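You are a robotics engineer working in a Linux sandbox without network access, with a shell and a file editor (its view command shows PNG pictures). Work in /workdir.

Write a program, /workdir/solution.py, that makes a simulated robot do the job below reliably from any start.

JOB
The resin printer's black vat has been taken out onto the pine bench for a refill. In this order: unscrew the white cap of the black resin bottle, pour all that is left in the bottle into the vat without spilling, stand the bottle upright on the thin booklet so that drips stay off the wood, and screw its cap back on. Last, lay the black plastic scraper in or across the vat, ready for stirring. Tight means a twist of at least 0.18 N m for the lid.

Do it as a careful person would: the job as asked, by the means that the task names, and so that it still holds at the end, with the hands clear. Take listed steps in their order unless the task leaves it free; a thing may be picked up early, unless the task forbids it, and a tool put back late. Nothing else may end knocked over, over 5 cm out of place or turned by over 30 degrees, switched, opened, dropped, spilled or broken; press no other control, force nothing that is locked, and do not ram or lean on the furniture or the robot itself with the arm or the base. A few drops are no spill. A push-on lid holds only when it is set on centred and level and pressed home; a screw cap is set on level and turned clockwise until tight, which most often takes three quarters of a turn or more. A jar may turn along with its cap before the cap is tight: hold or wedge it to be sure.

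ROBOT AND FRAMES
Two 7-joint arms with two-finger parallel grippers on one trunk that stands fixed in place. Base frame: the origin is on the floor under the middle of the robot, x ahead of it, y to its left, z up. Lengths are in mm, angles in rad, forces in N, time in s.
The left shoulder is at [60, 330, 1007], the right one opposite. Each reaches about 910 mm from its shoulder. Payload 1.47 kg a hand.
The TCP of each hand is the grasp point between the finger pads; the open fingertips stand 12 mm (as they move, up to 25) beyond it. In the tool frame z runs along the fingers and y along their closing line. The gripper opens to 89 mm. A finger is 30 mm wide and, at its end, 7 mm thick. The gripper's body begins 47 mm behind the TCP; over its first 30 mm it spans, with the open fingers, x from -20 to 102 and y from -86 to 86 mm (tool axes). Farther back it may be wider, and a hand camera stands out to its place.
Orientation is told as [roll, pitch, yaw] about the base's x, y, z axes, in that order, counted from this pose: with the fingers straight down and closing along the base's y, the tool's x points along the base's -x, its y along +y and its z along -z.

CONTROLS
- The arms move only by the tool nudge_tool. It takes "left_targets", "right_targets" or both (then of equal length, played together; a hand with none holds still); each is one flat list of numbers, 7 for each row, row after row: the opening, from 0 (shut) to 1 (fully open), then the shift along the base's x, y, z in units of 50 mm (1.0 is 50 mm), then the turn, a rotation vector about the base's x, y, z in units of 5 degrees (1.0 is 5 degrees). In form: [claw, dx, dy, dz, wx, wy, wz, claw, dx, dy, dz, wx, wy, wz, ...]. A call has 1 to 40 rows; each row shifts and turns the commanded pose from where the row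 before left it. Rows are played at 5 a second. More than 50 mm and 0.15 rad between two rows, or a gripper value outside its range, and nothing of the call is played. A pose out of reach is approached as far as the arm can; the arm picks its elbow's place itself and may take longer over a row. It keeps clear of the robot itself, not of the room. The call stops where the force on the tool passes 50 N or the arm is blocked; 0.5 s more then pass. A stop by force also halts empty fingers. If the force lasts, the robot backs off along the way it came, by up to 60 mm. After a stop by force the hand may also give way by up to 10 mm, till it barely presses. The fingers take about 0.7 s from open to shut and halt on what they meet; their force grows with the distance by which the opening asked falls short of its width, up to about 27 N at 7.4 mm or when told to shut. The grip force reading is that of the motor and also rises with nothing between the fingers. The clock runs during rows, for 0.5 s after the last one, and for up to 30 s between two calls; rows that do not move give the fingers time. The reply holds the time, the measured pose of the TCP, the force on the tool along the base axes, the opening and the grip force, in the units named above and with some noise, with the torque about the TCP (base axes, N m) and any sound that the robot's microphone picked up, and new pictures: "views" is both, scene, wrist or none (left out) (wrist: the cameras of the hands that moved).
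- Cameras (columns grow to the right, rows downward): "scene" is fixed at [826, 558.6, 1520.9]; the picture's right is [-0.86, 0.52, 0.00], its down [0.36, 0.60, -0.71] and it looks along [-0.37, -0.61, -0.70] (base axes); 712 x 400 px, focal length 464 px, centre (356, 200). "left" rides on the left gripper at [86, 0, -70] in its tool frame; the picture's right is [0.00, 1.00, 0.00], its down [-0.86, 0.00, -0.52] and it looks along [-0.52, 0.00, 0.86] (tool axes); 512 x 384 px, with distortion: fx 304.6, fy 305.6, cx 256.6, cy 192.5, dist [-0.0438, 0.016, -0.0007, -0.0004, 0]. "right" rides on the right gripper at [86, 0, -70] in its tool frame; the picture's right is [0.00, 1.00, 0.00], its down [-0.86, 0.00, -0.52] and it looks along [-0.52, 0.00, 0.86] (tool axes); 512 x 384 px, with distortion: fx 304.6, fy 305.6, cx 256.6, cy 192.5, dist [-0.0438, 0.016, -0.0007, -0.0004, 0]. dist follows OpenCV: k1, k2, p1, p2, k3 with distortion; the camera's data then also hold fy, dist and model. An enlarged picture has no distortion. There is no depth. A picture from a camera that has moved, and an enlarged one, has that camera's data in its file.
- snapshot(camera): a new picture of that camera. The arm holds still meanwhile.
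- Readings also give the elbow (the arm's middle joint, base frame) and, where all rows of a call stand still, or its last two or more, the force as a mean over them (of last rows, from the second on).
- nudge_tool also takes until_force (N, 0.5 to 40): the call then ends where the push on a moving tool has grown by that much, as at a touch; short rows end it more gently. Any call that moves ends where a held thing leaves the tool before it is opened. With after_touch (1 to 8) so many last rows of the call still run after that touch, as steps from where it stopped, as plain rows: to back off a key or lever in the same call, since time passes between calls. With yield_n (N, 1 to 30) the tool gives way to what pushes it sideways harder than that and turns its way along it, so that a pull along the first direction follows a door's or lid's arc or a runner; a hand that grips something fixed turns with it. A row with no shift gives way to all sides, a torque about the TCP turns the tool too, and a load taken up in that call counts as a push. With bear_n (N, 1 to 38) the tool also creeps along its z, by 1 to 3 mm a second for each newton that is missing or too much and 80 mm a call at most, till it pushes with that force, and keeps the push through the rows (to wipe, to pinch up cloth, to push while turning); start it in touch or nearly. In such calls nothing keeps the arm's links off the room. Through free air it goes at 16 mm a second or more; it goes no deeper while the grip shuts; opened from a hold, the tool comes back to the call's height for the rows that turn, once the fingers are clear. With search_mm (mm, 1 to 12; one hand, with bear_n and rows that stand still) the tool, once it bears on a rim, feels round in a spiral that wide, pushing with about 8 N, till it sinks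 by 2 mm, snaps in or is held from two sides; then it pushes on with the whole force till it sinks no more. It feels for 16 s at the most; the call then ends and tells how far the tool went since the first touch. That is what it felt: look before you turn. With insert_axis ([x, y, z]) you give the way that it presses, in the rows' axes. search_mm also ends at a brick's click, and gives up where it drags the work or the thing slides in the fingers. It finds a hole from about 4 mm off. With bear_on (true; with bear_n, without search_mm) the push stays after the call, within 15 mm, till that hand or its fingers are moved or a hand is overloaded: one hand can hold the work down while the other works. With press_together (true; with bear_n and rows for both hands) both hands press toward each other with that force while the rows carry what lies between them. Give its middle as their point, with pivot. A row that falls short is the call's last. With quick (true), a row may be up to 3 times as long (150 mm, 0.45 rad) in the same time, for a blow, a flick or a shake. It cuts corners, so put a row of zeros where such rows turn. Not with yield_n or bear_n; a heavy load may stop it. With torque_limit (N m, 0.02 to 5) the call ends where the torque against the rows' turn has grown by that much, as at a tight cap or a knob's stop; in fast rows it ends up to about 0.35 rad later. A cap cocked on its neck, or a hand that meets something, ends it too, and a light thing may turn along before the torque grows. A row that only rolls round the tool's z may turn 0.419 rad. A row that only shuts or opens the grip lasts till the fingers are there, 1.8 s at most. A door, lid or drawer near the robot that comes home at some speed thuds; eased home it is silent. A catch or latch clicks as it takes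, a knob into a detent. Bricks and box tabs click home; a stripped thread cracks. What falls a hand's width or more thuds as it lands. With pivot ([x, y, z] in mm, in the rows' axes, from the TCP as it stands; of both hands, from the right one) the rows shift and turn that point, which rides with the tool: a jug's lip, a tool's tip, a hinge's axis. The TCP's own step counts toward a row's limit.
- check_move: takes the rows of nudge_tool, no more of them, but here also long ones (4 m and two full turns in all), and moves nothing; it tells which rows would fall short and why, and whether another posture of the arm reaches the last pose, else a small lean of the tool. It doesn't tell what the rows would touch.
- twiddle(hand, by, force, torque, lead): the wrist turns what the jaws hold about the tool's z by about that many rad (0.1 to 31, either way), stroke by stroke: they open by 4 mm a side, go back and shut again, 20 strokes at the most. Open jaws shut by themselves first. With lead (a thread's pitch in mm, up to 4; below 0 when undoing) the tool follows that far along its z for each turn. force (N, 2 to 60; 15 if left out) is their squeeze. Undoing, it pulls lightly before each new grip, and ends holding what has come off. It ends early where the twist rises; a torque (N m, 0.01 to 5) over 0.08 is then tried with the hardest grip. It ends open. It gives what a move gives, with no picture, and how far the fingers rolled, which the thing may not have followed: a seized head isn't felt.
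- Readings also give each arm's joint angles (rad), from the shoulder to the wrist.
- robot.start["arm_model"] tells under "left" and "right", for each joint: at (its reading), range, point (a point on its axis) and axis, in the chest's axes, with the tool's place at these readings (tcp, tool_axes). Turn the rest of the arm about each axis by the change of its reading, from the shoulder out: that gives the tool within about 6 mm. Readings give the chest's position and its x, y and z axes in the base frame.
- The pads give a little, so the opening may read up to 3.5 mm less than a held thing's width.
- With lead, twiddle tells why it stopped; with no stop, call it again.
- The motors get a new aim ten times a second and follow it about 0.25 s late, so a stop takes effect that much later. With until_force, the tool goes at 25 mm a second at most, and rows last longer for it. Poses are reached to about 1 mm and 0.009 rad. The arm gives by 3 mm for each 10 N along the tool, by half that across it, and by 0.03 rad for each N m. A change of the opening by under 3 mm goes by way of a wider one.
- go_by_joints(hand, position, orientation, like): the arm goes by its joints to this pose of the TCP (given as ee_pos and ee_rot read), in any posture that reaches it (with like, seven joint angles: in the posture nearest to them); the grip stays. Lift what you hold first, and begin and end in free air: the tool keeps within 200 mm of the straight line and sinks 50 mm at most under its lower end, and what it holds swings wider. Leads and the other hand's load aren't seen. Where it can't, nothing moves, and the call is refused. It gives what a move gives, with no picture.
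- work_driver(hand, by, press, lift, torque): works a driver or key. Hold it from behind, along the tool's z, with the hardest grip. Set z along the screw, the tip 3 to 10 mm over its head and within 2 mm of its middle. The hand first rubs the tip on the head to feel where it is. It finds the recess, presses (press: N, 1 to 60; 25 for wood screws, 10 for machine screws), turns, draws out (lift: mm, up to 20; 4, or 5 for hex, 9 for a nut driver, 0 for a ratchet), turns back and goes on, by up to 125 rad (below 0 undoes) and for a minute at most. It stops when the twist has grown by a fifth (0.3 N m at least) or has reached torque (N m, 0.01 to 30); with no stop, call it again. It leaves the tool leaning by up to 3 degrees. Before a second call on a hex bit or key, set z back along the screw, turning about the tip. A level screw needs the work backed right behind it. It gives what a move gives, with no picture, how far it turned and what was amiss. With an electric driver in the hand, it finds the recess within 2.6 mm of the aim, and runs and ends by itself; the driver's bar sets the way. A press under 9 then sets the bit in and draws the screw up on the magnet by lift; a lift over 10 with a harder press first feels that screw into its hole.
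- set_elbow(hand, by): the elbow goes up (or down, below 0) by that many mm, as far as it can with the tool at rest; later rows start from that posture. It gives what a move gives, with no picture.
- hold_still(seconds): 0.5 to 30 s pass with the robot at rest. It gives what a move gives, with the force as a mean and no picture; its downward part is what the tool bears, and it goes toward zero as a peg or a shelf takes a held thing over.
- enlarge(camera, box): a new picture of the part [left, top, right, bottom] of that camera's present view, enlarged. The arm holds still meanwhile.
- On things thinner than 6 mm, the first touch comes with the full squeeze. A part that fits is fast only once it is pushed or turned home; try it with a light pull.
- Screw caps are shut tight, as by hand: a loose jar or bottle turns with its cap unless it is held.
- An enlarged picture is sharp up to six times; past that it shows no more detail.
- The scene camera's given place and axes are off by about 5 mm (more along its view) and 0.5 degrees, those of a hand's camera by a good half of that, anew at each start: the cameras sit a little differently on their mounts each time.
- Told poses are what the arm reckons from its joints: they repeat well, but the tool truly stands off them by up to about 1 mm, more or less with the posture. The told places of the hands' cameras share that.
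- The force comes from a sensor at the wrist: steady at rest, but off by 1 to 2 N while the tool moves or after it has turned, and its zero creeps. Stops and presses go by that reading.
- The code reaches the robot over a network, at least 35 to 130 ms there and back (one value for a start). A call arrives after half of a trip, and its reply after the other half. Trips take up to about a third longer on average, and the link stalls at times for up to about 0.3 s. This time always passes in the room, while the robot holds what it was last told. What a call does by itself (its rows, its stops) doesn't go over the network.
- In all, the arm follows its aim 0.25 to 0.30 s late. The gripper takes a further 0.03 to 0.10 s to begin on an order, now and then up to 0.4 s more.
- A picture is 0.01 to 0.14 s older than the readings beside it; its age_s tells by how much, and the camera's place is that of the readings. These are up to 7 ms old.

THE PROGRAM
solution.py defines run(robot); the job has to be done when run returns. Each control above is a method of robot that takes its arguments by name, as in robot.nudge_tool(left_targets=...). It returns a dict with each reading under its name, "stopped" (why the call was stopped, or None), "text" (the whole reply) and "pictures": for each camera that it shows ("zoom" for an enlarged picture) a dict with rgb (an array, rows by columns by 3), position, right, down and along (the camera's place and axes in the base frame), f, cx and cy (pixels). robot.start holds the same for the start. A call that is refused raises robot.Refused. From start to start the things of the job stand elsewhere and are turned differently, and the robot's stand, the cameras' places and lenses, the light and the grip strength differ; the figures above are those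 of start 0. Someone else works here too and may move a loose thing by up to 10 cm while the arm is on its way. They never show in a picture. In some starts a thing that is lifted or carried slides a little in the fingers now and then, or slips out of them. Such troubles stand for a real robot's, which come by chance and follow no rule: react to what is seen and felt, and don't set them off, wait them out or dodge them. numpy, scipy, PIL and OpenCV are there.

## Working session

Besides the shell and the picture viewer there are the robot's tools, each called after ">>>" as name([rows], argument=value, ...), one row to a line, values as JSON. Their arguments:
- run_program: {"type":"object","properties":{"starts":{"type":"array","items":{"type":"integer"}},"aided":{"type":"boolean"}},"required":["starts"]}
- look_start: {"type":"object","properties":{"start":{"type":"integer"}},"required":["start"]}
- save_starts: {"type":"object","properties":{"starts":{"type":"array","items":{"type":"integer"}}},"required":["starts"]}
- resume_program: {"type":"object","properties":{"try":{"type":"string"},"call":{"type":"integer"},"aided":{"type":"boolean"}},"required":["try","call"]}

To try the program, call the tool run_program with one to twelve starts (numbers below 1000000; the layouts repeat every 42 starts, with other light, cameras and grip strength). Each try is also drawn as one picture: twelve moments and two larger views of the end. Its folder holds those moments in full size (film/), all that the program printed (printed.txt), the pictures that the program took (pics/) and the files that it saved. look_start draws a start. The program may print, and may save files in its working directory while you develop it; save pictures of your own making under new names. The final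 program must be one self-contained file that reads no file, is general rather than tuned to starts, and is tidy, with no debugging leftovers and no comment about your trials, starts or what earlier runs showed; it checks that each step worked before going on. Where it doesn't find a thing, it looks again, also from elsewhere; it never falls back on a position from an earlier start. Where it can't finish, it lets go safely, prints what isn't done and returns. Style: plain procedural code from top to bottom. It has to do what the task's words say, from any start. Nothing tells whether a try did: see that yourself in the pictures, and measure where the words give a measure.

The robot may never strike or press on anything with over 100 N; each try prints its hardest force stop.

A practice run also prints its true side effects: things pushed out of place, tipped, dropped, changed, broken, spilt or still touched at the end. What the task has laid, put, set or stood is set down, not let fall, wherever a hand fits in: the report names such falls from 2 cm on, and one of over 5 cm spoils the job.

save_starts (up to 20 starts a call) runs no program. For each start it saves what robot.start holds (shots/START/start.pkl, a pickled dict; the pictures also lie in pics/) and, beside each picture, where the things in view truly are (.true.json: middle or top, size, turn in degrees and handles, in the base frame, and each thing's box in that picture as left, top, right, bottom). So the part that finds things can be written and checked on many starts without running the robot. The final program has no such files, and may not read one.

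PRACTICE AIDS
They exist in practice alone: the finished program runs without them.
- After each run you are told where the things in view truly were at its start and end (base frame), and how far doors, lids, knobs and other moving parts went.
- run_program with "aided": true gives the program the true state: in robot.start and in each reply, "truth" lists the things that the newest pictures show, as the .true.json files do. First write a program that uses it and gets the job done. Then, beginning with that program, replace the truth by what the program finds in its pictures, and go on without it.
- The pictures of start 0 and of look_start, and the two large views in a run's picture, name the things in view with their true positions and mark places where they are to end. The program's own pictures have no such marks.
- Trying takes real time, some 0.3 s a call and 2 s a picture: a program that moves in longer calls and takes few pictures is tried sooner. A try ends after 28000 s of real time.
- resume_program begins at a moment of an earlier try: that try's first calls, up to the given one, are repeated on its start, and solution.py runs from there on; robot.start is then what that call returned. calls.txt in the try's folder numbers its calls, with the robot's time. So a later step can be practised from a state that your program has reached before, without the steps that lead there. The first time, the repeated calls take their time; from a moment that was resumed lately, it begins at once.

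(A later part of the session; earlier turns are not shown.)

```bash
cd /workdir; cat src/e_job.py | head -420
```

```text
# ---------------------------------------------------------------- taking and putting

def hover(hand, goal, distance):
    """The pose from which a grip is entered and to which it is left: behind a side grip, above any other."""
    back, up = (1.5, 0.3) if is_sideways(goal) else (0.3 * length(goal[:2, 2]), 1.0)
    pose = shift(*placed(turn(z=heading_of(goal)), [-back * distance, 0, up * distance])) @ goal
    return raised(hand, pose, pose[2, 3])


def close_in(hand, name, goal):
    """Bring the open fingers round a thing in short steps, for as long as it stays put. Tells whether they are there."""
    glide(hand, hover(hand, goal, 48))
    for distance in (36, 24, 12, 0):
        if not still_there(name, [look(hand)], 6) or feel(hand, hover(hand, goal, distance), 4, stride=5):
            break
    return length(difference(tool(hand), goal)[0]) < 4 and still_there(name, [look(hand)], 7)


def take(name, choose_grip):
    """Grip a standing thing. choose_grip gives the hand, its pose, the opening to go in with and the width to expect."""
    for _ in range(6):
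        hand, goal, gap, expected = choose_grip()
        if other(hand) not in HELD:
            go_home(other(hand))
        claw(hand, max(gap, 70))
        above = hover(hand, goal, 70)
        travel(hand, above)
        before = THINGS[name]
        if not locate(name, [look(hand)]):
            find(name)
            continue
        if has_moved(name, before, 12):
            continue
        goal = shift(*THINGS[name][:3, 3]) @ turn(z=turned_by(name, before)) @ shift(*-before[:3, 3]) @ goal
        CLAW[hand] = gap / 89
        if close_in(hand, name, goal):
            claw(hand, 0)
            if abs(width(hand) - expected) < 5:
                hold(hand, name, THINGS[name], gap)
                look_at_load(hand)
                return
            claw(hand, gap)
        glide(hand, above)
    raise Trouble(f"the {name} could not be gripped")


def hold(hand, name, pose, gap):
    HELD[hand] = {"name": name, "pose": inverse(tool(hand)) @ pose, "width": width(hand), "gap": gap}
    THINGS[name] = pose


def release(hand):
    claw(hand, HELD.pop(hand)["gap"])


def draw_back(hand):
    glide(hand, hover(hand, tool(hand), 20), hover(hand, tool(hand), 65), stride=15)


def tool_for(hand, pose):
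    """The tool pose that brings a hand's load to this pose."""
    return pose @ inverse(HELD[hand]["pose"])


def upright_at(hand, place, heading):
    """The tool pose with this heading that stands a hand's load upright on a place."""
    return tool_for(hand, shift(*place[:3, 3]) @ turn(z=heading - heading_of(tool_for(hand, np.eye(4)))))


def set_down(hand, goal):
    """Lower the load until it bears and, if that is at about the expected height, let go and draw back."""
    name = HELD[hand]["name"]
    glide(hand, shift(z=max(tool(hand)[2, 3] - goal[2, 3], 6)) @ goal)
    touched = feel(hand, shift(z=-10) @ goal)
    early = tool(hand)[2, 3] - goal[2, 3]
    if not touched or early > 10:
        raise Trouble(f"the {name} did not come to rest where it should")
    release(hand)
    THINGS[name] = shift(*THINGS[name][:2, 3], ground(THINGS[name])) @ turn(z=yaw_of(THINGS[name]))
    draw_back(hand)


def clearance(name):
    return THINGS[name][2, 3] - ground(THINGS[name])


def carry(hand, goal_of, height):
    """Carry a load to a height over its goal, with a look at it after each leg of the way. goal_of gives the tool's
    goal for the load as it sits at the time. A load that has slid down to the bench is let go, to be gripped anew."""
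    name, start = HELD[hand]["name"], tool(hand)
    if clearance(name) < 10:
        play(hand, line(start, raised(hand, start, start[2, 3] + 18 - clearance(name)), 8))
        look_at_load(hand)
    for _ in range(5):
        if clearance(name) < 6:
            feel(hand, shift(z=-15) @ tool(hand))
            release(hand)
            break
        for corner in way_to(hand, shift(z=height) @ goal_of()):
            glide(hand, corner, stride=15)
            if look_at_load(hand) > 5:
                break
        else:
            return
    raise Trouble(f"the {name} slid in the {hand} hand")


def free_spots(near, things, room, step=12):
    """Places on the bench with this much room round them, nearest first."""
    points = placed(THINGS["bench"], block((50, 340), (50, 640), (0, 0), step=step)[::2])
    points = points[distance_to(things, points, level=True) > room]
    return [shift(*point) for point in points[np.argsort(length(points[:, :2] - near[:2, 3]))]]


def put_away(hand):
    """Set a load down on the nearest free place of the bench."""
    name, gap = HELD[hand]["name"], HELD[hand]["gap"]
    others = without(THINGS, name)
    for spot in free_spots(THINGS[name], others, 45):
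        goal = upright_at(hand, spot, heading_of(tool(hand)))
        rim = placed(goal @ HELD[hand]["pose"], SURFACE[name])
        if (stretch(hand, goal) < STRETCH - 8 and gripper_room(goal, gap, others) > 8
                and distance_to(others, rim, level=True).min() > 15):
            carry(hand, lambda: goal, 16)
            return set_down(hand, upright_at(hand, spot, heading_of(goal)))
    raise Trouble(f"no free place for the {name}")


# ---------------------------------------------------------------- opening the bottle

def reach(hand, place):
    return length(place[:2, 3] - shoulder(hand)[:2])


def side_heading(place):
    return bearing("right", place) + 14


def side_grip(place):
    return shift(*place[:3, 3]) @ shift(z=BOTTLE_HOLD) @ pointing(side_heading(place), 80)


def cap_grip(place, heading, tilt):
    """Tool pose on a cap whose lower edge is at this place; a leaning tool puts the pads' low corners on its axis."""
    return shift(*place[:3, 3]) @ shift(z=2) @ pointing(heading, tilt) @ shift(15 * min(tilt / 40, 1), 0, -fingertip(36))


def cap_on(bottle):
    return bottle @ shift(z=CAP_SEAT)


def pinch_cap(hand):
    claw(hand, 0)
    if abs(width(hand) - CAP_WIDTH) > 3.5:
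        raise Trouble(f"the cap is not between the {hand} fingers")


def workable(place, margin):
    """Whether the right hand can hold the bottle here while the left turns its cap from above."""
    things = without(THINGS, "bottle")
    turns = [cap_grip(shift(z=30) @ cap_on(place), side_heading(place) + angle, 0) for angle in (-40, 40)]
    return (place[1, 3] > THINGS["vat"][1, 3] - 30 and reach("right", place) < 865 - margin
            and gripper_room(side_grip(place), 89, things) > 8
            and all(stretch("left", pose) < STRETCH - margin and gripper_room(pose, 54, things) > 8 for pose in turns))


def work_place():
    for room in (70, 55, 45):
        for spot in free_spots(THINGS["bottle"], without(THINGS, "bottle"), room):
            if workable(spot, 12):
                return spot
    raise Trouble("no free place to open the bottle")


def left_grip_on_cap():
    """A grip of the left hand on the cap, whether that lies on the bench or sits on the bottle."""
    name, cap = ("cap", THINGS["cap"]) if "cap" in THINGS else ("bottle", cap_on(THINGS["bottle"]))
    for tilt, aside in itertools.product((0, 20, 30, 40, 50, 58), sorted(range(-90, 91, 10), key=abs)):
        goal = cap_grip(cap, bearing("left", cap) + aside, tilt)
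        if stretch("left", goal) < STRETCH - 8 and posture("left", goal, 56, without(THINGS, name)) is not None:
            return "left", goal, 56, CAP_WIDTH
    raise Trouble(f"the {name} is out of reach")


def right_grip_on_body():
    if reach("right", THINGS["bottle"]) > 875:
        raise Trouble("the bottle is too far for the right hand")
    if not is_sideways(tool("right")):
        go_home("left")
        go_home("right")
        change_posture("right", side_ready(), True)
    return "right", side_grip(THINGS["bottle"]), 89, BOTTLE_WIDTH


def hold_bottle():
    """Take the bottle from the side with the right hand; the left first fetches one that stands too far for that."""
    if holding("right", "bottle") and width("right") < BOTTLE_WIDTH - 6:
        put_away("right")
    if not HELD and reach("right", THINGS["bottle"]) > 865 and "cap" not in THINGS:
        take("bottle", left_grip_on_cap)
    if holding("left", "bottle"):
        place, heading = work_place(), heading_of(tool("left"))
        carry("left", lambda: upright_at("left", place, heading), 16)
        set_down("left", upright_at("left", place, heading))
    if not holding("right", "bottle"):
        take("bottle", right_grip_on_body)


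def steady_bottle():
    """Hold the bottle, standing on the bench, where both hands can work on it."""
    hold_bottle()
    if THINGS["bottle"][2, 3] > BENCH + 6 or not workable(THINGS["bottle"], 0):
        place = work_place()
        carry("right", lambda: upright_at("right", place, side_heading(place)), 16)
        goal = upright_at("right", place, side_heading(place))
        glide("right", shift(z=12) @ goal)
        if not feel("right", shift(z=-10) @ goal):
            raise Trouble("the bottle did not come to stand on the bench")
    look_at_load("right")


def unscrew_cap():
    if "cap" in THINGS:
        return
    steady_bottle()
    if not is_capped("right"):
        THINGS["cap"] = THINGS["bottle"]
        return
    cap, first = cap_on(THINGS["bottle"]), heading_of(tool("right")) - 40
    claw("left", 54)
    travel("left", hover("left", cap_grip(cap, first, 0), 45))
    glide("left", shift(z=24) @ cap_grip(cap, first, 0))
    if feel("left", cap_grip(cap, first, 0), 5, stride=4):
        raise Trouble("the left fingers met something on their way round the cap")
    for stroke in range(12):
        grips = [cap_grip(shift(z=min(0.75 * (stroke + part), 3)) @ cap, first + 80 * part, 0)
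                 for part in np.linspace(0, 1, 15)]
        glide("left", grips[0])
        pinch_cap("left")
        if play("left", grips[1:]):
            raise Trouble("the left hand could not turn the cap")
        if stroke >= 3 and not feel("left", shift(z=12) @ tool("left"), 4, stride=1):
            break
        claw("left", 48)
    else:
        raise Trouble("the cap does not come off")
    play("left", line(tool("left"), shift(z=14) @ tool("left"), 4))
    pinch_cap("left")
    hold("left", "cap", tool("left") @ inverse(cap_grip(np.eye(4), 0, 0)), 54)


def parking():
    """A left tool pose that stands the cap on the bench where the right hand can fetch it."""
    near, things = THINGS["cap"], without(THINGS, "cap")
    later = dict(things, bottle=THINGS["booklet"])
    for spot in free_spots(near, things, 55) + free_spots(near, things, 35):
        if reach("left", spot) > 705 or reach("right", spot) > 845 or right_grip_on_cap(spot, 40, later) is None:
            continue
        for heading in (50, 20, 80, -10, -40):
            goal = upright_at("left", spot, heading)
            angles = posture("left", goal, 54, things)
            if angles is not None and room_between_arms("left", angles) > 15:
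                return goal
    raise Trouble("no free place for the cap")


def put_cap_down():
    goal = parking()
    carry("left", lambda: goal, 16)
    set_down("left", goal)


def park_cap():
    """Take the cap aside and the bottle out of its way, over the vat, and put the cap on the bench."""
    if "left" not in HELD and holding("right", "bottle") and is_capped("right"):
        THINGS.pop("cap", None)
        unscrew_cap()
    if holding("left", "cap"):
        if apart(THINGS["cap"], THINGS["bottle"]) < 50:
            glide("left", shift(-20, 100) @ tool("left"), stride=15)
        hold_bottle()
        carry("right", lambda: pouring_pose(0), 0)
        put_cap_down()
    go_home("left")
    find("cap")
    if ground(THINGS["cap"]) > BENCH:
        steady_bottle()
        take("cap", left_grip_on_cap)
        carry("left", lambda: vantage("left"), -120)
        raise Trouble("the cap lay in the way")


# ---------------------------------------------------------------- pouring

def pouring_pose(roll):
    """Tool pose, rolled about the fingers, with the bottle's lip over the vat and everything clear of the rim."""
    vat, held = THINGS["vat"], HELD["right"]["pose"]
    pose = upright_at("right", vat, side_heading(vat) + 4) @ turn(z=roll)
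    lip = placed(pose, placed(held, [0, 0, NECK_TOP]) + [0, 14, 0])
    spout = (pose @ held)[:2, 2] * 8
    hull = np.vstack([placed(held, SURFACE["bottle"]), GRIPPER_BODY, *finger_parts(70)])
    return shift(*(vat[:2, 3] - lip[:2] - spout), BENCH + 45 - placed(pose, hull)[:, 2].min()) @ pose


def roll_of(pose):
    return np.degrees(np.arctan2(-pose[2, 1], pose[2, 0]))


def roll_bottle(roll, step):
    count = int(abs(roll - roll_of(tool("right"))) / step) + 1
    poses = [pouring_pose(angle) for angle in np.linspace(roll_of(tool("right")), roll, count + 1)]
    if play("right", line(tool("right"), poses[1], 5, max(step, 2)) + poses[2:], **guard("right")):
        raise Trouble("the right hand met something over the vat")


def load(hand, seconds):
    call("hold_still", seconds=seconds)
    follow_held()
    return -STATE[hand + "_mean force"][2]


def bottle_over_vat():
    watch("vat", "left")
    for _ in range(4):
        carry("right", lambda: pouring_pose(0), 0)
        roll_bottle(45, 4)
        level = pouring_pose(0)
        if watch("vat", "left"):
            return
        glide("right", shift(z=15) @ level)
    raise Trouble("the vat does not stay put")


def pour():
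    """Tip the bottle slowly and let it drain; tip it once more if it has not become plainly lighter."""
    hold_bottle()
    for _ in range(2):
        bottle_over_vat()
        before = load("right", 1)
        for roll in (75, 95, 110, 130, 152):
            look_at_load("right")
            roll_bottle(roll, 1.0)
            load("right", 1.5)
        load("right", 15)
        look_at_load("right")
        roll_bottle(45, 4)
        poured = before - load("right", 1)
        look_at_load("right")
        roll_bottle(0, 4)
        if poured > 0.25:
            return
    if is_capped("right"):
        raise Trouble("the bottle's mouth is not open")


def on_booklet(margin):
    """Whether the bottle's middle is this far inside the booklet's edges."""
    x, y, _ = abs(placed(inverse(THINGS["booklet"]), THINGS["bottle"][:3, 3]))
    return x < 50 - margin and y < 65 - margin


def over_booklet():
    return upright_at("right", shift(z=4) @ THINGS["booklet"], side_heading(THINGS["booklet"]))


def stand_on_booklet():
    if not holding("right", "bottle"):
        hold_bottle()
    travel("left", vantage("left", 1))
    watch("booklet", "left")
    for _ in range(4):
        carry("right", over_booklet, 16)
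        if watch("booklet", "left"):
            break
    set_down("right", over_booklet())
    if not locate("bottle", [look("right")]):
        find("bottle")
    locate("booklet", [look(hand) for hand in HANDS])
    if not on_booklet(33):
        raise Trouble("the bottle is not wholly on the booklet")


# ---------------------------------------------------------------- closing the bottle

def right_grip_on_cap(cap, tilt, things):
    for aside in (0, 20, -20, 40, -40, 65, -65):
        goal = cap_grip(cap, bearing("right", cap) + aside, tilt)
        if posture("right", goal, 56, things) is not None:
            return goal
    return None


def grip_for_capping():
    for tilt in (40, 48, 56):
        goal = right_grip_on_cap(THINGS["cap"], tilt, without(THINGS, "cap"))
        seat = right_grip_on_cap(cap_on(THINGS["bottle"]), tilt, without(THINGS, "cap", "bottle"))
        if goal is not None and seat is not None:
            return "right", goal, 56, CAP_WIDTH
    raise Trouble("the cap is out of the right hand's reach")


def fetch_cap():
    """Take the cap with the right hand; the left first brings one that lies too far for that."""
    if not HELD:
        rest()
        find("bottle", "cap")
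        if not works(grip_for_capping):
            take("cap", left_grip_on_cap)
    if holding("left", "cap"):
        put_cap_down()
    if not holding("right", "cap"):
        take("cap", grip_for_capping)


def pressed(poses, forces):
    """Commanded poses that make the springy right arm press straight down while the tool stays at these poses."""
    angles, commands = joints("right"), []
    for pose, force in zip(poses, forces):
        angles = solve("right", pose, angles)[0]
        slopes = jacobian(*chain("right", angles))
```

```bash
cd /workdir; sed -n '421,800p' src/e_job.py
```

```text
        give = slopes @ (slopes[2] * -force / JOINT_STIFFNESS)
        commands.append(stepped(pose, give[:3], np.degrees(give[3:])))
    return commands


def command_right(start, end):
    """Change the commanded pose of the right tool while it presses on something."""
    if play("right", line(start, end, 6) + [end] * 3, start=start):
        raise Trouble("the right hand could not press on the cap")


def wrench():
    return np.array([STATE["right_mean force"], STATE["right_torque"]])


def bearing_point(unloaded, height):
    """Where the right hand's push passes a height of the bottle, as a level offset from its axis, and that push."""
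    push, torque = wrench() - unloaded
    moment = 1000 * torque + np.cross(tool("right")[:3, 3] - placed(THINGS["bottle"], [0, 0, height]), push)
    return np.array([-moment[1], moment[0]]) / max(push[2], 1), push[2]


def over_neck():
    return upright_at("right", cap_on(THINGS["bottle"]), bearing("right", THINGS["bottle"]))


def before_neck():
    return shift(*placed(turn(z=bearing("right", THINGS["bottle"])), [-50, 0, 0])) @ over_neck()


def seat_cap():
    """Set the cap over the neck. Where it lands on the rim, shift it toward the side that bears."""
    fetch_cap()
    carry("right", before_neck, 40)
    before = THINGS["bottle"]
    if not locate("bottle", [look("right")]):
        find("bottle")
    if has_moved("bottle", before, 15):
        raise Trouble("the bottle has been moved")
    aim, step = over_neck(), np.zeros(2)
    glide("right", shift(z=30) @ aim, stride=12)
    for _ in range(10):
        glide("right", shift(z=19) @ aim, stride=6)
        unloaded = wrench()
        if not feel("right", shift(z=-8) @ aim, 2.5):
            break
        command = pressed([tool("right")], [14])[0]
        command_right(tool("right"), command)
        side, _ = bearing_point(unloaded, NECK_TOP)
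        command_right(command, tool("right"))
        if tool("right")[2, 3] - aim[2, 3] < 6:
            release("right")
            del THINGS["cap"]
            return
        step = 1.2 * side / length(side) + 0.4 * step
        aim = shift(*step) @ aim
    glide("right", shift(z=30) @ aim, stride=8)
    raise Trouble("the cap did not go over the neck")


def screwing_plan():
    """Tool tilt, middle heading and half stroke with which the right hand can turn the cap where the bottle stands."""
    cap, things = cap_on(THINGS["bottle"]), without(THINGS, "bottle")
    for tilt, half in ((40, 28), (40, 20), (46, 20), (52, 20), (58, 16), (28, 28)):
        for aside in (0, -20, 20, -45, 45):
            middle = bearing("right", cap) + aside
            if all(posture("right", cap_grip(cap, middle + angle, tilt), 54, things) is not None
                   for angle in (-half, 0, half)):
                return tilt, middle, half
    raise Trouble("the bottle's neck is out of reach")


def press_down(grip, force):
    """Press the gripped bottle onto its foot so that the push runs through the foot's middle. Gives the sideways
    shift of the commanded pose, and the force to be commanded, that this takes."""
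    unloaded, command, aside, asked = wrench(), grip, np.eye(4), force
    for tries_left in range(4, -1, -1):
        start, command = command, aside @ pressed([grip], [asked])[0]
        command_right(start, command)
        off_middle, push = bearing_point(unloaded, 0)
        if push < force / 4:
            raise Trouble("the fingers slide down the cap")
        if not tries_left or (length(off_middle) < 12 and abs(push - force) < 3):
            return aside, asked
        aside = shift(*np.clip(-0.07 * off_middle, -2, 2)) @ aside
        asked = min(asked + force - push, 1.8 * force)


def screw_stroke(tilt, middle, half, press, twist):
    """Turn the cap clockwise once, pressing the bottle onto the booklet to hold it. Tells whether the twist was met."""
    if not still_there("bottle", [look("right")], 14):
        raise Trouble("the capped bottle is not between the fingers")
    cap = shift(z=1) @ cap_on(THINGS["bottle"])
    grips = [cap_grip(cap, middle + angle, tilt) for angle in range(half, -half - 1, -4)]
    glide("right", cap_grip(cap, heading_of(tool("right")), tilt), grips[0], stride=12)
    pinch_cap("right")
    first = min(press, 22)
    aside, asked = press_down(grips[0], first)
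    around = [aside @ pose for pose in pressed(grips, asked + np.minimum(6 * np.arange(len(grips)), press - first))]
    stopped = play("right", around[1:], start=around[0], torque_limit=twist)
    if not stopped:
        command_right(around[-1], tool("right"))
    on_cap = tool("right")[2, 3] > grips[0][2, 3] - 6
    claw("right", 54)
    return bool(stopped) and "torque" in stopped and on_cap


def tighten_cap():
    """Run the cap down in long, light strokes; where it stiffens, it has to resist two short, hard ones."""
    if length(difference(tool("right"), cap_on(THINGS["bottle"]))[0]) > 50:
        go_home("right")
        find("bottle")
        tilt, middle, _ = screwing_plan()
        travel("right", shift(z=30) @ cap_grip(cap_on(THINGS["bottle"]), middle, tilt))
    tilt, middle, half = screwing_plan()
    firm = 0
    for _ in range(int(450 / half)):
        met = screw_stroke(tilt, middle, 14, 30, 0.25) if firm else screw_stroke(tilt, middle, half, 18, 0.14)
        firm = firm + 1 if met else 0
        if firm == 3:
            screw_stroke(tilt, middle, 8, 32, 0.33)
            return draw_back("right")
    raise Trouble("the cap did not become tight")


# ---------------------------------------------------------------- the scraper

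def scraper_grips(endwise=False):
    """Grips across the handle, handiest first, and if wanted those on its two ends: tool pose in the scraper's frame,
    opening to go in with, width held."""
    grips = []
    for tilt in (0, 15, 30, 40, 50, 58):
        corner = shift(15 * (tilt > 0))
        for heading, along, lean in itertools.product((0, 180), (22, 42, 62), (0, 6, -6)):
            pose = (shift(along, 0, 2 + 0.45 * abs(lean)) @ turn(z=heading) @ turn(x=lean) @ pointing(0, tilt)
                    @ corner @ shift(z=-fingertip(24)))
            grips.append((tilt + 4 * abs(lean) + abs(along - 35) / 3, pose, 42, 23))
        for heading in (90, -90) * endwise:
            pose = shift(43.5, 0, 6.5) @ pointing(heading, tilt) @ corner @ shift(z=-fingertip(72))
            grips.append((tilt + 100, pose, 84, 74))
    return [grip[1:] for grip in sorted(grips, key=lambda grip: grip[0])]


def places_in_vat():
    return [THINGS["vat"] @ shift(z=VAT_FLOOR) @ turn(z=angle) for angle in (0, 180, 12, -12, 168, 192)]


def place_for(hand, grip, gap, heading, places, things, margin=5):
    """The first of the places where a hand can lay the scraper with a grip, coming from this heading, or None."""
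    for place in places:
        toward = bearing(hand, place)
        if (abs(wrapped(heading_of(place @ grip) - toward) - wrapped(heading - toward)) < 175 - margin
                and posture(hand, place @ grip, gap, without(things, "scraper"), margin) is not None):
            return place
    return None


def scraper_move(scraper, places, things, grips):
    """The first grip that brings the scraper to one of these places, as hand, tool pose, opening and width, or None."""
    for (grip, gap, expected), hand in itertools.product(grips, HANDS):
        goal = scraper @ grip
        if (posture(hand, goal, gap, without(things, "scraper")) is not None
                and place_for(hand, grip, gap, heading_of(goal), places, things) is not None):
            return hand, goal, gap, expected
    return None


def is_handy(scraper, grips):
    """Whether one grip brings the scraper from this pose into the vat, once the bottle stands on the booklet."""
    return scraper_move(scraper, places_in_vat(), dict(THINGS, bottle=THINGS["booklet"]), grips) is not None


def handy_places():
    scraper, others, places = THINGS["scraper"], without(THINGS, "scraper"), []
    steep = [grip for grip in scraper_grips() if abs(grip[0][2, 1]) < 0.01 and grip[0][2, 2] < -0.8][::3]
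    for spot, yaw in itertools.product(free_spots(scraper, others, 35, step=25), range(0, 360, 20)):
        place = spot @ turn(z=yaw)
        if len(places) < 150 and is_free(place, 15) and is_handy(place, steep):
            places.append(place)
    return sorted(places, key=lambda place: apart(place, scraper) + abs(wrapped(yaw_of(place) - yaw_of(scraper))))


def grip_on_scraper(places, endwise):
    grip = scraper_move(THINGS["scraper"], places, THINGS, scraper_grips(endwise))
    if grip is None:
        raise Trouble("the scraper is out of reach")
    return grip


def carry_scraper(places, height, endwise=False):
    """Bring the scraper to a height over one of these places. Gives the hand, and its pose for laying it down."""
    if not HELD:
        take("scraper", lambda: grip_on_scraper(places, endwise))
    (hand, held), = HELD.items()
    place = place_for(hand, inverse(held["pose"]), held["gap"], heading_of(tool(hand)), places, THINGS, margin=1)
    if place is None:
        put_away(hand)
        raise Trouble("the scraper cannot be laid down as it is held")
    carry(hand, lambda: tool_for(hand, place), height)
    return hand, tool_for(hand, place)


def is_free(scraper, room):
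    """Whether the scraper can lie at this pose, well on the bench and with some room round it."""
    rim = placed(scraper, SURFACE["scraper"])
    return on_bench(scraper, 80) and distance_to(without(THINGS, "scraper"), rim, level=True).min() > room


def dragging_plan():
    """A hand, its pose with the shut fingertips on the scraper, and the shift that draws it to a handy place."""
    scraper, others = THINGS["scraper"], without(THINGS, "scraper")
    touches = [(hand, shift(*placed(scraper, [along, 0, 12])) @ pointing(heading, tilt) @ shift(15, 0, -fingertip(0)))
               for along in (16, 40, 66) for tilt in (20, 35, 48, 60) for heading in range(-90, 91, 10) for hand in HANDS]
    touches = [(hand, pose) for hand, pose in touches if posture(hand, pose, 0, others) is not None]
    for far, direction in itertools.product((40, 70, 100, 130), range(0, 360, 20)):
        way = [shift(*placed(turn(z=direction), [part * far, 0, 0])) for part in (0.5, 1)]
        if all(is_free(move @ scraper, 8) for move in way) and is_handy(way[1] @ scraper, scraper_grips()):
            for hand, pose in touches:
                if all(posture(hand, move @ pose, 0, others) is not None for move in way):
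                    return hand, pose, way[1]
    raise Trouble("the scraper is out of reach")


def drag_scraper():
    """Draw a scraper that no grip reaches along the bench with the fingertips. Gives the hand that did it."""
    hand, touch, move = dragging_plan()
    go_home(other(hand))
    claw(hand, 0)
    travel(hand, hover(hand, touch, 30))
    if still_there("scraper", [look(hand)], 8):
        glide(hand, shift(z=8) @ touch)
        if feel(hand, shift(z=-6) @ touch):
            start, down = tool(hand), shift(z=-5)
            play(hand, route([start, down @ start, down @ move @ start, move @ start], 3), until_force=20)
    draw_back(hand)
    claw(hand, 70)
    return hand


def make_scraper_handy():
    """Move the scraper nearer if it could not be brought into the vat from where it lies."""
    for _ in range(3):
        if HELD or not is_handy(THINGS["scraper"], scraper_grips()):
            places = handy_places()
            if HELD or scraper_move(THINGS["scraper"], places, THINGS, scraper_grips(endwise=True)):
                hand, goal = carry_scraper(places, 18, endwise=True)
                set_down(hand, goal)
            else:
                hand = drag_scraper()
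            if not locate("scraper", [look(hand)]):
                find("scraper")


def scraper_into_vat():
    if not HELD:
        rest()
        find("bottle", "vat", "scraper")
        make_scraper_handy()
    for _ in range(4):
        hand, goal = carry_scraper(places_in_vat(), 39)
        if watch("vat", *HANDS):
            return set_down(hand, goal)
    raise Trouble("the vat does not stay put")


# ---------------------------------------------------------------- the job

def rest():
    for hand in sorted(HANDS, key=lambda hand: -tool(hand)[2, 3]):
        go_home(hand)


def check_bottle():
    """With the hands clear, see that the capped bottle stands on the booklet, and put it back there if not."""
    if not HELD:
        rest()
        find("bottle", "vat")
    if HELD or (locate("booklet", [look(hand) for hand in HANDS]) and not on_booklet(22)):
        stand_on_booklet()
        rest()


def catch_bottle():
    """The fingers have closed on the shoulder of a slipping bottle. Unless it stands, take it by the neck."""
    hold("right", "bottle", THINGS["bottle"] @ shift(z=-44), 89)
    look_at_load("right")
    del HELD["right"]
    bottle = THINGS["bottle"]
    if bottle[2, 2] < 0.99 or clearance("bottle") > 8:
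        play("right", line(tool("right"), shift(*25 * bottle[:3, 2]) @ tool("right"), 3))
        hold("right", "bottle", bottle @ shift(z=12), 89)


def recover():
    """After a mishap: secure what is held, and ease, open and draw back the hands that hold nothing."""
    if "right" not in HELD and is_sideways(tool("right")) and CLAW["right"] == 0 and width("right") > 20:
        catch_bottle()
    for hand in HANDS[::-1]:
        for _ in range(8):
            if STATE[hand + "_wrist_force"][2] > 5:
                play(hand, [shift(z=5) @ tool(hand)])
        if hand in HELD:
            look_at_load(hand)
        elif tool(hand)[2, 3] < BENCH + 270:
            claw(hand, 89 if is_sideways(tool(hand)) else min(89, max(54, width(hand) + 12)))
            draw_back(hand)
    if holding("right", "bottle") and roll_of(tool("right")) > 20:
        roll_bottle(0, 4)


def let_go():
    for hand in list(HELD)[::-1]:
        put_away(hand)


def works(step):
    try:
        step()
        return True
    except (Trouble, STATE["robot"].Refused) as trouble:
        print(f"{step.__name__.replace('_', ' ')}: {trouble}")
        return False


def attempt(step):
    """Try a step several times, the later times with a fresh grip."""
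    for number in range(5):
        if works(step):
            return True
        works(recover)
        if number >= 2:
            works(let_go)
    return False


def run(robot):
    STATE.update(robot.start, robot=robot)
    CLAW.update(left=1.0, right=1.0)
    job = [("find the things", survey, make_scraper_handy),
           ("unscrew the cap", unscrew_cap, park_cap),
           ("pour the resin", pour),
           ("stand the bottle on the booklet", stand_on_booklet),
           ("screw the cap back on", seat_cap, tighten_cap, check_bottle),
           ("lay the scraper in the vat", scraper_into_vat),
           ("check the result", check_bottle)]
    while job and all(attempt(step) for step in job[0][1:]):
        job.pop(0)
    if job:
        if not HELD:
            works(rest)
        print("Not done:", "; ".join(words for words, *_ in job))
```

```bash
cd /workdir; cat src/b_see.py src/d_look.py; cat dev/hook.py
```

```text
# ---------------------------------------------------------------- what things look like

BLADE = mirrored([(-80, 45, 0), (-80, 45, 1), (7, 13, 0), (7, 13, 5)])
HANDLE = np.vstack([block((7, 80), (-12, 12), (3, 9)), block((9, 78), (-9, 9), (0, 12))])
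BODY = rings((35, 0), (35.3, 4), (35.3, 106), (33, 112), (14, 136))
NECK = rings((15, 138), (15, NECK_TOP))
COLLAR = rings((18.2, 139.7), (18.2, 141.2))
CAP = rings((18, 0), (18, 15), (17, 16))
VAT = np.vstack([rings((9.5, 0))[::3] + corner for corner in
                 np.vstack([block((-90.5, 90.5), (-58, 58), (30, 30)), block((-84.5, 84.5), (-52, 52), (0, 0))])])
BOOKLET = block((-50, 50), (-65, 65), (2, 4))
PAD = np.vstack([block((-15, 15), (44.4, 51.4), (-30, 10.5)), block((-13, 13), (44.4, 47), (12, 12)),
                 block((-15, 15), (53, 53), (-30, -30))])

# Convex parts of each thing by colour, for fitting outlines.
SHAPES = {
    "vat": {"dark": [VAT]},
    "booklet": {"white": [BOOKLET]},
    "scraper": {"dark": [BLADE, HANDLE]},
    "bottle": {"dark": [BODY], "white": [CAP + [0, 0, CAP_SEAT]]},
    "open bottle": {"dark": [BODY, NECK], "white": [COLLAR]},
    "cap": {"white": [CAP]},
    "fingers": {"dark": [PAD, PAD * [1, -1, 1]]},
}

# Level slices of each thing, for searching: height, colour, parts, and whether other colours surround the slice.
SLICES = {
    "vat": [(24, "dark", [VAT], True)],
    "booklet": [(4, "white", [BOOKLET], True)],
    "scraper": [(5, "dark", [BLADE, HANDLE], True)],
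    "bottle": [(153, "white", [rings((19, 0))], True), (108, "dark", [rings((34, 0))], False),
               (6, "plain", [rings((33, 0))], False)],
    "open bottle": [(150, "dark", [rings((12, 0))], False), (108, "dark", [rings((35, 0))], True),
                    (6, "plain", [rings((33, 0))], False)],
    "cap": [(11, "white", [rings((17, 0))], True)],
}
YAWS = {"vat": range(0, 180, 6), "booklet": range(0, 180, 6), "scraper": range(0, 360, 6)}

CELL = 3.0
GRID = np.stack(np.meshgrid(np.arange(420, 1040, CELL), np.arange(-440, 480, CELL), [0.0]), -1)[:, :, 0]
ON_BENCH = (30, 30, 0, 0, 0, 20)    # how far a fit may move a standing thing along and about its x, y and z


# ---------------------------------------------------------------- seeing

def ramp(values, zero, one):
    return np.clip((values - zero) / (one - zero), 0, 1)


def make_view(picture, mount):
    """A camera's pose and lens, with its picture sorted into colours."""
    red, _, blue = cv2.split(cv2.GaussianBlur(picture["rgb"].astype(np.float32), (0, 0), 0.6))
    warmth = (red - blue) / (red + 20)
    plain = ramp(warmth, 0.2, 0.1)
    wood = red[(plain < 0.1) & (red > 60)]
    level = float(np.percentile(wood, 60)) if wood.size > 3000 else 140.0
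    plain = np.maximum(plain, ramp(red / level, 0.45, 0.3))
    pose = shift(*picture["position"])
    pose[:3, :3] = np.column_stack([picture["right"], picture["down"], picture["along"]])
    return {"pose": pose @ mount, "lens": picture, "plain": plain, "clear": np.ones_like(red),
            "wood": ramp(warmth, 0.13, 0.28) * ramp(red / level, 0.5, 0.7),
            "dark": plain * ramp(red / level, 0.85, 0.65), "white": plain * ramp(blue / level, 0.65, 0.9),
            "tone": {"dark": -red / level, "white": blue / level}}


def project(view, points):
    lens = view["lens"]
    local = placed(inverse(view["pose"]), points)
    x, y = np.moveaxis(local[..., :2] / np.maximum(local[..., 2:], 5), -1, 0)
    k1, k2, p1, p2, k3 = lens["dist"]
    r = np.minimum(x * x + y * y, 1.5)
    gain = 1 + k1 * r + k2 * r ** 2 + k3 * r ** 3 + 2 * (p1 * y + p2 * x)
    return np.stack([lens["cx"] + lens["f"] * (x * gain + p2 * r),
                     lens["cy"] + lens["fy"] * (y * gain + p1 * r)], -1).astype(np.float32)


def sample(image, pixels):
    return cv2.remap(image, pixels.astype(np.float32), None, cv2.INTER_LINEAR)


def covered(view, parts, margin=5):
    """The view with the places blanked out where these convex parts appear."""
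    clear = view["clear"].copy()
    for part in parts:
        part = part[placed(inverse(view["pose"]), part)[:, 2] > 20]
        if len(part):
            hull = cv2.convexHull(project(view, part).astype(np.int32))
            cv2.fillConvexPoly(clear, hull, 0)
            cv2.polylines(clear, [hull], True, 0, 2 * margin)
    return dict(view, clear=clear)


def outline(view, parts):
    """Points along the joint silhouette of convex parts, and the outward direction of each in the picture."""
    corners = [part[cv2.convexHull(project(view, part), returnPoints=False)[:, 0]] for part in parts]
    points, normals = [], []
    for hull in corners:
        loop = np.vstack([hull, hull[:1]])
        edges = np.diff(project(view, loop), axis=0)
        run = np.r_[0, np.cumsum(length(edges))]
        marks = (np.arange(70) + 0.5) * run[-1] / 70
        spots = np.column_stack([np.interp(marks, run, column) for column in loop.T])
        along = edges[np.searchsorted(run, marks) - 1]
        others = [project(view, other) for other in corners if other is not hull]
        outer = [all(cv2.pointPolygonTest(other, pixel.tolist(), True) < -1 for other in others)
                 for pixel in project(view, spots)]
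        points.append(spots[outer])
        normals.append((along[:, ::-1] * [1, -1] / length(along)[:, None])[outer])
    return np.vstack(points), np.vstack(normals)


def find_edges(view, colour, pixels, normals, reach):
    """For each outline point: how far out the colour ends, how plain that edge is, and whether it can be seen."""
    steps = np.arange(-reach - 1.5, reach + 1.6, 0.5)
    lines = pixels[:, None] + steps[None, :, None] * normals[:, None]
    tone = sample(view["tone"][colour], lines)
    drop = (tone[:, :-6] - tone[:, 6:]) * (0.3 + 0.7 * sample(view["plain"], lines - 2 * normals[:, None])[:, :-6])
    clear = sample(view["clear"], lines) > 0.99
    drop = np.maximum(drop, 0) * clear[:, :-6] * clear[:, 6:]
    steps = steps[3:-3]
    best = np.argmax(np.sqrt(drop) * (1 - 0.3 * (steps / reach) ** 2), axis=1)
    height = drop[np.arange(len(best)), best]
    peak = np.maximum(drop - 0.6 * height[:, None], 0) * (abs(steps - steps[best, None]) <= 2)
    return peak @ steps / (peak.sum(1) + 1e-9), ramp(height, 0.05, 0.15), clear[:, 2 * reach:2 * reach + 7].all(1)


def fit(views, name, pose, freedom=ON_BENCH, reaches=(10, 6, 4, 3, 3)):
    """Move a thing's outline onto its edges. Gives the pose, the share of the outline in view and the share that fits."""
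    moves = [shift(*row[:3]) @ turn(*row[3:]) for row in 0.1 * np.eye(6)]
    freedom, gone = np.array(freedom, float), np.zeros(6)
    for reach in reaches:
        rows = []
        for view, (colour, parts) in itertools.product(views, SHAPES[name].items()):
            points, normals = outline(view, [placed(pose, part) for part in parts])
            pixels, local = project(view, points), placed(inverse(pose), points)
            slopes = [10 * np.sum((project(view, placed(pose @ move, local)) - pixels) * normals, 1) for move in moves]
            rows.append(np.column_stack([*slopes, *find_edges(view, colour, pixels, normals, reach)]))
        rows = np.vstack(rows)
        slopes, (miss, strength, seen) = rows[:, :6] * freedom, rows[:, 6:].T
        step = np.zeros(6)
        for scale in (reach, reach / 2, reach / 3, reach / 4):
            weighted = slopes.T * (0.3 * seen * strength / (1 + ((miss - slopes @ step) / scale) ** 2) ** 2)
            step = np.linalg.solve(weighted @ slopes + np.eye(6), weighted @ miss - gone)
        gone += step
        pose = pose @ shift(*(step * freedom)[:3]) @ turn(*(step * freedom)[3:])
    fits = seen * (strength > 0.5) * (abs(miss - slopes @ step) < 1.5)
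    return pose, seen.mean() * len(views), fits.sum() / max(seen.sum(), 1)


def from_above(views, colour, height):
    """Sums over the views, on a level grid: of a colour where it can be seen, and of where it can be seen."""
    maps = [(view, project(view, GRID + [0, 0, height])) for view in views]
    return (sum(sample(view[colour] * view["clear"], pixels) for view, pixels in maps),
            sum(sample(view["clear"], pixels) for view, pixels in maps))


def search(views, name, height, allowed):
    """The few poses, standing at this height on the allowed cells, where the colours best match a thing."""
    maps = [from_above(views, colour, height + z) for z, colour, _, _ in SLICES[name]]
    yaws, scores = YAWS.get(name, [0]), []
    for yaw in yaws:
        score = allowed.astype(np.float32)
        for (_, _, parts, ringed), (colour, seen) in zip(SLICES[name], maps):
            half = int(length(np.vstack(parts)[:, :2]).max() / CELL) + 7
            inside = np.zeros((2 * half + 1, 2 * half + 1), np.float32)
            for part in parts:
                cells = np.rint(placed(turn(z=yaw), part)[:, :2] / CELL + half).astype(np.int32)
                cv2.fillConvexPoly(inside, cv2.convexHull(cells), 1)
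            away = cv2.distanceTransform((1 - inside).astype(np.uint8), cv2.DIST_L2, 3)
            ring = ((away > 1) & (away < 6)).astype(np.float32)
            for mask, wanted in [(inside, colour), (ring, seen - colour)][:1 + ringed]:
                hits, total = (cv2.filter2D(image, -1, mask / mask.sum(), borderType=cv2.BORDER_CONSTANT)
                               for image in (wanted, seen))
                score *= hits / (total + 0.1)
        scores.append(score)
    best, turns, poses = np.max(scores, 0), np.argmax(scores, 0), []
    while len(poses) < 3 and best.max() > 0.1:
        cell = np.unravel_index(np.argmax(best), best.shape)
        poses.append((best[cell], shift(*GRID[cell][:2], height) @ turn(z=yaws[turns[cell]])))
        best[length(GRID - GRID[cell]) < 30] = 0
    return poses


def find_bench_corner(views):
    """The bench's near right corner: where the wood begins along x and along y."""
    wood, seen = from_above(views, "wood", BENCH)
    corner = []
    for axis, strip, (first, last) in ((0, (-220, 400), (450, 650)), (1, (620, 880), (-370, -170))):
        places = GRID[..., axis].mean(axis)
        inside = (GRID[..., 1 - axis] > strip[0]) & (GRID[..., 1 - axis] < strip[1])
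        share = (wood * inside).sum(axis) / ((seen * inside).sum(axis) + 1)
        behind, before = (np.convolve(share, np.repeat(side, [5, 1, 5]) / 5, "same") for side in ([1, 0, 0], [0, 0, 1]))
        edge = (behind - before) * (1 - before) ** 2 * (places > first) * (places < last)
        if edge.max() < 0.07:
            raise Trouble("the edge of the bench was not found")
        corner.append(places[np.argmax(edge)])
    return shift(*corner, BENCH)


# ---------------------------------------------------------------- looking for things

# The least match of colours, and the least share of a fitting outline, at which a thing counts as found.
CONVINCING = {"bottle": (0.12, 0.4), "vat": (0.35, 0.42), "booklet": (0.35, 0.48), "scraper": (0.3, 0.45),
              "cap": (0.45, 0.5)}
# Things whose colours may be taken for part of another.
CONFUSING = {"bottle": [], "vat": ["bottle"], "booklet": ["bottle"], "scraper": ["bottle", "vat"],
             "cap": ["bottle", "booklet"]}
# How far a fit may move a held thing, and the slides along its z from which that fit is begun.
IN_HAND = {"bottle": ((6, 6, 10, 3, 3, 0), sorted(range(-64, 49, 8), key=abs)),
           "cap": ((3, 3, 1, 0, 0, 0), (0, -4, -8)), "scraper": ((8, 3, 1, 0, 3, 3), (0,))}


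def looks_of(name):
    return "open bottle" if name == "bottle" and "cap" in THINGS else name


def parts_of(names):
    return [placed(THINGS[name], part) for name in names if name in THINGS
            for parts in SHAPES[looks_of(name)].values() for part in parts]


def look(hand):
    """A new view from a hand's camera, with its own fingers and the other arm blanked out."""
    view = make_view(call("snapshot", camera=hand)["pictures"][hand], MOUNT[hand])
    disc = rings((1.1, 0))[::3] @ view["pose"][:3, :3].T
    balls = [ball[:3] + ball[3] * disc for ball in arm_balls(other(hand), joints(other(hand)))]
    fingers = [placed(tool(hand), part) for part in finger_parts(width(hand))]
    return covered(covered(view, balls + [np.vstack(fingers[2::2]), np.vstack(fingers[3::2])]), fingers[:2], 2)


def calibrate(hand, pictures):
    """Find how a camera sits on its mount from where the open fingers appear in a few of its pictures."""
    view = make_view(dict(pictures[-1], rgb=np.max([picture["rgb"] for picture in pictures], 0)), np.eye(4))
    told = tool(hand)
    found, _, fitting = fit([view], "fingers", told, (3, 3, 4, 0.3, 0.3, 0.3), (22, 14, 8, 4, 3))
    MOUNT[hand] = inverse(view["pose"]) @ told @ inverse(found) @ view["pose"]
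    return fitting > 0.5


def ground(pose):
    """Height of what a thing at this place stands on."""
    for name, height in (("vat", VAT_FLOOR), ("booklet", 4)):
        if name in THINGS and distance_to({name: THINGS[name]}, pose[None, :3, 3], level=True)[0] == 0:
            return BENCH + height
    return BENCH


def locate(name, views, within=150):
    """Find a standing thing in these views, near where it was if that is known. Tells whether it was found."""
    hiding = CONFUSING[name] + [held["name"] for held in HELD.values()]
    views = [covered(view, parts_of(hiding), 3) for view in views]
    x, y, _ = np.moveaxis(GRID - THINGS["bench"][:3, 3], -1, 0)
    allowed = (x > 0) & (x < 400) & (y > 0) & (y < 760)
    allowed &= distance_to({"bench": THINGS["bench"]}, GRID.reshape(-1, 3), level=True).reshape(x.shape) > 10
    if name in THINGS:
        allowed &= length(GRID[..., :2] - THINGS[name][:2, 3]) < within
    found = [(0, None, 0, 0)]
    for score, pose in search(views, looks_of(name), BENCH, allowed):
        if name in ("bottle", "cap"):
            pose[2, 3] = ground(pose)
        found.append((score, *fit(views, looks_of(name), pose)))
    score, pose, seen, fitting = max(found, key=lambda item: item[0] * item[3])
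    if seen < 0.45 or score < CONVINCING[name][0] or fitting < CONVINCING[name][1]:
        return False
    THINGS[name] = pose
    return True


def find(*names):
    """Locate things with both cameras as they stand, then from other places with an empty hand."""
    views = [look(hand) for hand in HANDS]
    missing = [name for name in names if not locate(name, views, 1000)]
    for number, hand in itertools.product(range(4), HANDS[::-1]):
        if missing and hand not in HELD:
            for idle in HANDS:
                if idle not in HELD:
                    go_home(idle)
            travel(hand, vantage(hand, number))
            views = [look(hand) for hand in HANDS]
            missing = [name for name in missing if not locate(name, views, 1000)]
    if missing:
        raise Trouble(f"the {missing[0]} was not found")


def turned_by(name, before):
    """How far a thing has turned, as far as its shape shows that."""
    period = {"scraper": 360, "vat": 180, "booklet": 180}.get(name)
    return (yaw_of(THINGS[name]) - yaw_of(before) + period / 2) % period - period / 2 if period else 0


def has_moved(name, before, tolerance):
    return apart(THINGS[name], before) > tolerance or abs(turned_by(name, before)) > tolerance


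def still_there(name, views, tolerance):
    """Whether a thing's outline lies where it is thought to be; if so, its pose is refined."""
    before = THINGS[name]
    views = [covered(view, parts_of([held["name"] for held in HELD.values()]), 3) for view in views]
    THINGS[name], seen, fitting = fit(views, looks_of(name), before, reaches=(16, 10, 6, 4, 3))
    if seen > 0.15 and fitting > 0.8 * CONVINCING[name][1] and not has_moved(name, before, tolerance):
        return True
    THINGS[name] = before
    return False


def watch(name, *hands):
    """Make sure that a thing has stayed put, else find it anew. Tells whether it had stayed."""
    before = THINGS[name]
    if not still_there(name, [look(hand) for hand in hands], 9):
        find(name)
    if has_moved(name, before, 9):
        return False
    THINGS[name] = before
    return True


def is_capped(hand):
    """Whether a hand's camera, from close by, shows white on the bottle's mouth."""
    view = look(hand)
    return sample(view["white"], project(view, placed(THINGS["bottle"], rings((7, 156))))[None]).mean() > 0.4


def look_at_load(hand):
    """Measure how a held thing sits in the fingers. Gives how far it has slid since the last look."""
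    held, view = HELD[hand], look(hand)
    name, best = held["name"], 0.3
    before, (freedom, slides) = THINGS[name], IN_HAND[name]
    for slide in slides:
        pose, seen, fitting = fit([view], looks_of(name), before @ shift(z=slide), freedom,
                                  (24, 14, 8, 4, 3) if name == "bottle" else (10, 6, 4, 3))
        if seen > 0.3 and fitting > best:
            best, held["pose"] = fitting, inverse(tool(hand)) @ pose
        if best > 0.5:
            break
    follow_held()
    return length(THINGS[name][:3, 3] - before[:3, 3])


def survey():
    """Raise both hands over the bench, calibrate their cameras and find everything."""
    for hand in HANDS:
        change_posture(hand, vantage(hand), False)
        claw(hand, 89)
    views = []
    for hand in HANDS:
        pictures = [STATE["robot"].start["pictures"][hand]]
        for number in (2, 0, 3, 0):
            glide(hand, vantage(hand, number), stride=35)
            pictures.append(call("snapshot", camera=hand)["pictures"][hand])
            if number == 0 and calibrate(hand, pictures):
                break
        else:
            raise Trouble(f"the {hand} camera does not show its fingers")
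        fingers = [placed(inverse(CAMERA), part) for part in finger_parts(89)]
        for picture in pictures[1:]:
            view = make_view(picture, MOUNT[hand])
            views.append(covered(view, [placed(view["pose"] @ inverse(MOUNT[hand]), part) for part in fingers]))
    THINGS["bench"] = find_bench_corner(views)
    missing = [name for name in ("bottle", "vat", "booklet", "scraper") if not locate(name, views)]
    if missing:
        find(*missing)




# ======== dev hook
import pickle, traceback, time as _time, zlib
np.set_printoptions(suppress=True, precision=1, linewidth=220)
_LOG = open('log.txt', 'w'); _N = {'calls': 0, 'pic': 0, 'depth': 0}; _TRUE = {}
_NAMES = {'bottle': 'resin bottle', 'vat': 'resin vat', 'booklet': 'booklet', 'scraper': 'plastic scraper', 'cap': 'lid'}
def _log(*a): _LOG.write(' ' * _N['depth'] + ' '.join(str(x) for x in a) + '\n'); _LOG.flush()
def _fmt(x):
    if isinstance(x, np.ndarray) and x.shape == (4, 4): return f"<{x[0,3]:.0f},{x[1,3]:.0f},{x[2,3]:.0f} h{heading_of(x) if x[2,2]<.5 else yaw_of(x):.0f} t{np.degrees(np.arccos(min(1,abs(x[2,2])))):.0f}>"
    if isinstance(x, (tuple, list)) and len(x) < 7 and not any(isinstance(y, dict) for y in x): return '(' + ','.join(_fmt(y) for y in x) + ')'
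    if isinstance(x, np.ndarray) and x.size < 4: return str(x)
    if isinstance(x, (float, np.floating)): return f'{x:.2f}'
    return str(x) if isinstance(x, (str, int, bool, np.bool_, type(None))) else '_'
def _err(n):
    t = _TRUE.get(_NAMES.get(n))
    if n not in THINGS: return ''
    if not t: return f'{n} {_fmt(THINGS[n])}'
    c = placed(THINGS[n], [0, 0, {'bottle': 79, 'vat': 15, 'booklet': 2, 'scraper': 6, 'cap': 8}[n]])
    return f"{n} {_fmt(THINGS[n])} ERR {c - t['centre']}" + (f" {(yaw_of(THINGS[n]) - t['yaw'] + 90) % 180 - 90:.1f}" if n in YAWS else '') + f" truetilt {t['tilt']}"
_call = call
def call(control, **k):
    r = _call(control, **k); _N['calls'] += 1
    if control == 'snapshot':
        for t in r.get('truth') or []:
            o = _TRUE.get(t['name']); _TRUE[t['name']] = t
            if o and t['name'] in _NAMES.values() and length(np.subtract(o['centre'], t['centre'])[:2]) > 9 and t['name'] not in [_NAMES[h['name']] for h in HELD.values()] + ['lid'] * ('cap' not in THINGS): _log('## MOVED', t['name'], o['centre'], t['centre'], t['tilt'])
        p = dict(r['pictures'][k['camera']]); p['rgb'] = cv2.imencode('.png', p['rgb'])[1]
        pickle.dump(dict(pic=p, hand=k['camera'], STATE={a: b for a, b in STATE.items() if a not in ('robot', 'pictures')}, THINGS=THINGS, HELD=HELD, MOUNT=MOUNT, CLAW=CLAW, true=_TRUE), open(f"c{_N['calls']:03d}.pkl", 'wb'))
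        _log(f"[{_N['calls']}] snap {k['camera']}")
    else:
        h = k.get('hand') or ('left' if 'left_targets' in k else 'right')
        _log(f"[{_N['calls']}] t{r['time']:.0f} {control[:4]} {h[0]} {_fmt(tool(h))} F{r.get(h + '_mean force') or r[h + '_wrist_force']} T{r[h + '_torque']} w{width(h)}{' LOWGRIP' if h in HELD and r[h+'_grip_force']<12 else ''} q{joints(h)}", (r['stopped'] or '')[:90], r.get('heard') or '')
    return r
def _wrap(name):
    f = globals()[name]
    def g(*a, **k):
        quiet = name in ('is_capped', 'watch', 'bearing_point', 'fit', 'search', 'screwing_plan', 'scraper_plan', 'work_place', 'calibrate', 'find_bench_corner', 'load')
        if not quiet: _log('>', name, *[_fmt(x) for x in a])
        _N['depth'] += 1; t = _time.process_time()
        try: r = f(*a, **k)
        except Exception as e:
            if not getattr(e, 'told', 0): _log('!!', name, repr(e)); e.told = 1
            raise
        finally: _N['depth'] -= 1
        if name in ('locate', 'still_there'): _log('<', r, _err(a[0]))
        elif name == 'look_at_load': _log('<', f'{r:.0f}', _err(HELD[a[0]]['name']), HELD[a[0]]['pose'][:3, 3])
        elif name == 'calibrate': _log('<', name, r, MOUNT[a[0]][:3, 3])
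        elif r is not None: _log('<', name, _fmt(r), f'{_time.process_time() - t:.0f}s' if _time.process_time() - t > 2 else '')
        return r
    g.__name__ = name; globals()[name] = g
for _n in 'fit search locate still_there look_at_load calibrate find_bench_corner find travel take set_down load screwing_plan scraper_plan work_place screw_stroke recover is_capped watch put_away check_bottle carry catch_bottle drag_scraper fetch_cap bearing_point make_scraper_handy unscrew_cap park_cap pour stand_on_booklet seat_cap tighten_cap scraper_into_vat'.split():
    if _n in globals(): _wrap(_n)
_run = run
def run(robot):
    _TRUE.update({t['name']: t for t in robot.start.get('truth') or []})
    try: _run(robot)
    except Exception: _log(traceback.format_exc()); print(traceback.format_exc()[-600:])
    print('calls', _N['calls'], 'time', STATE['time'])
```

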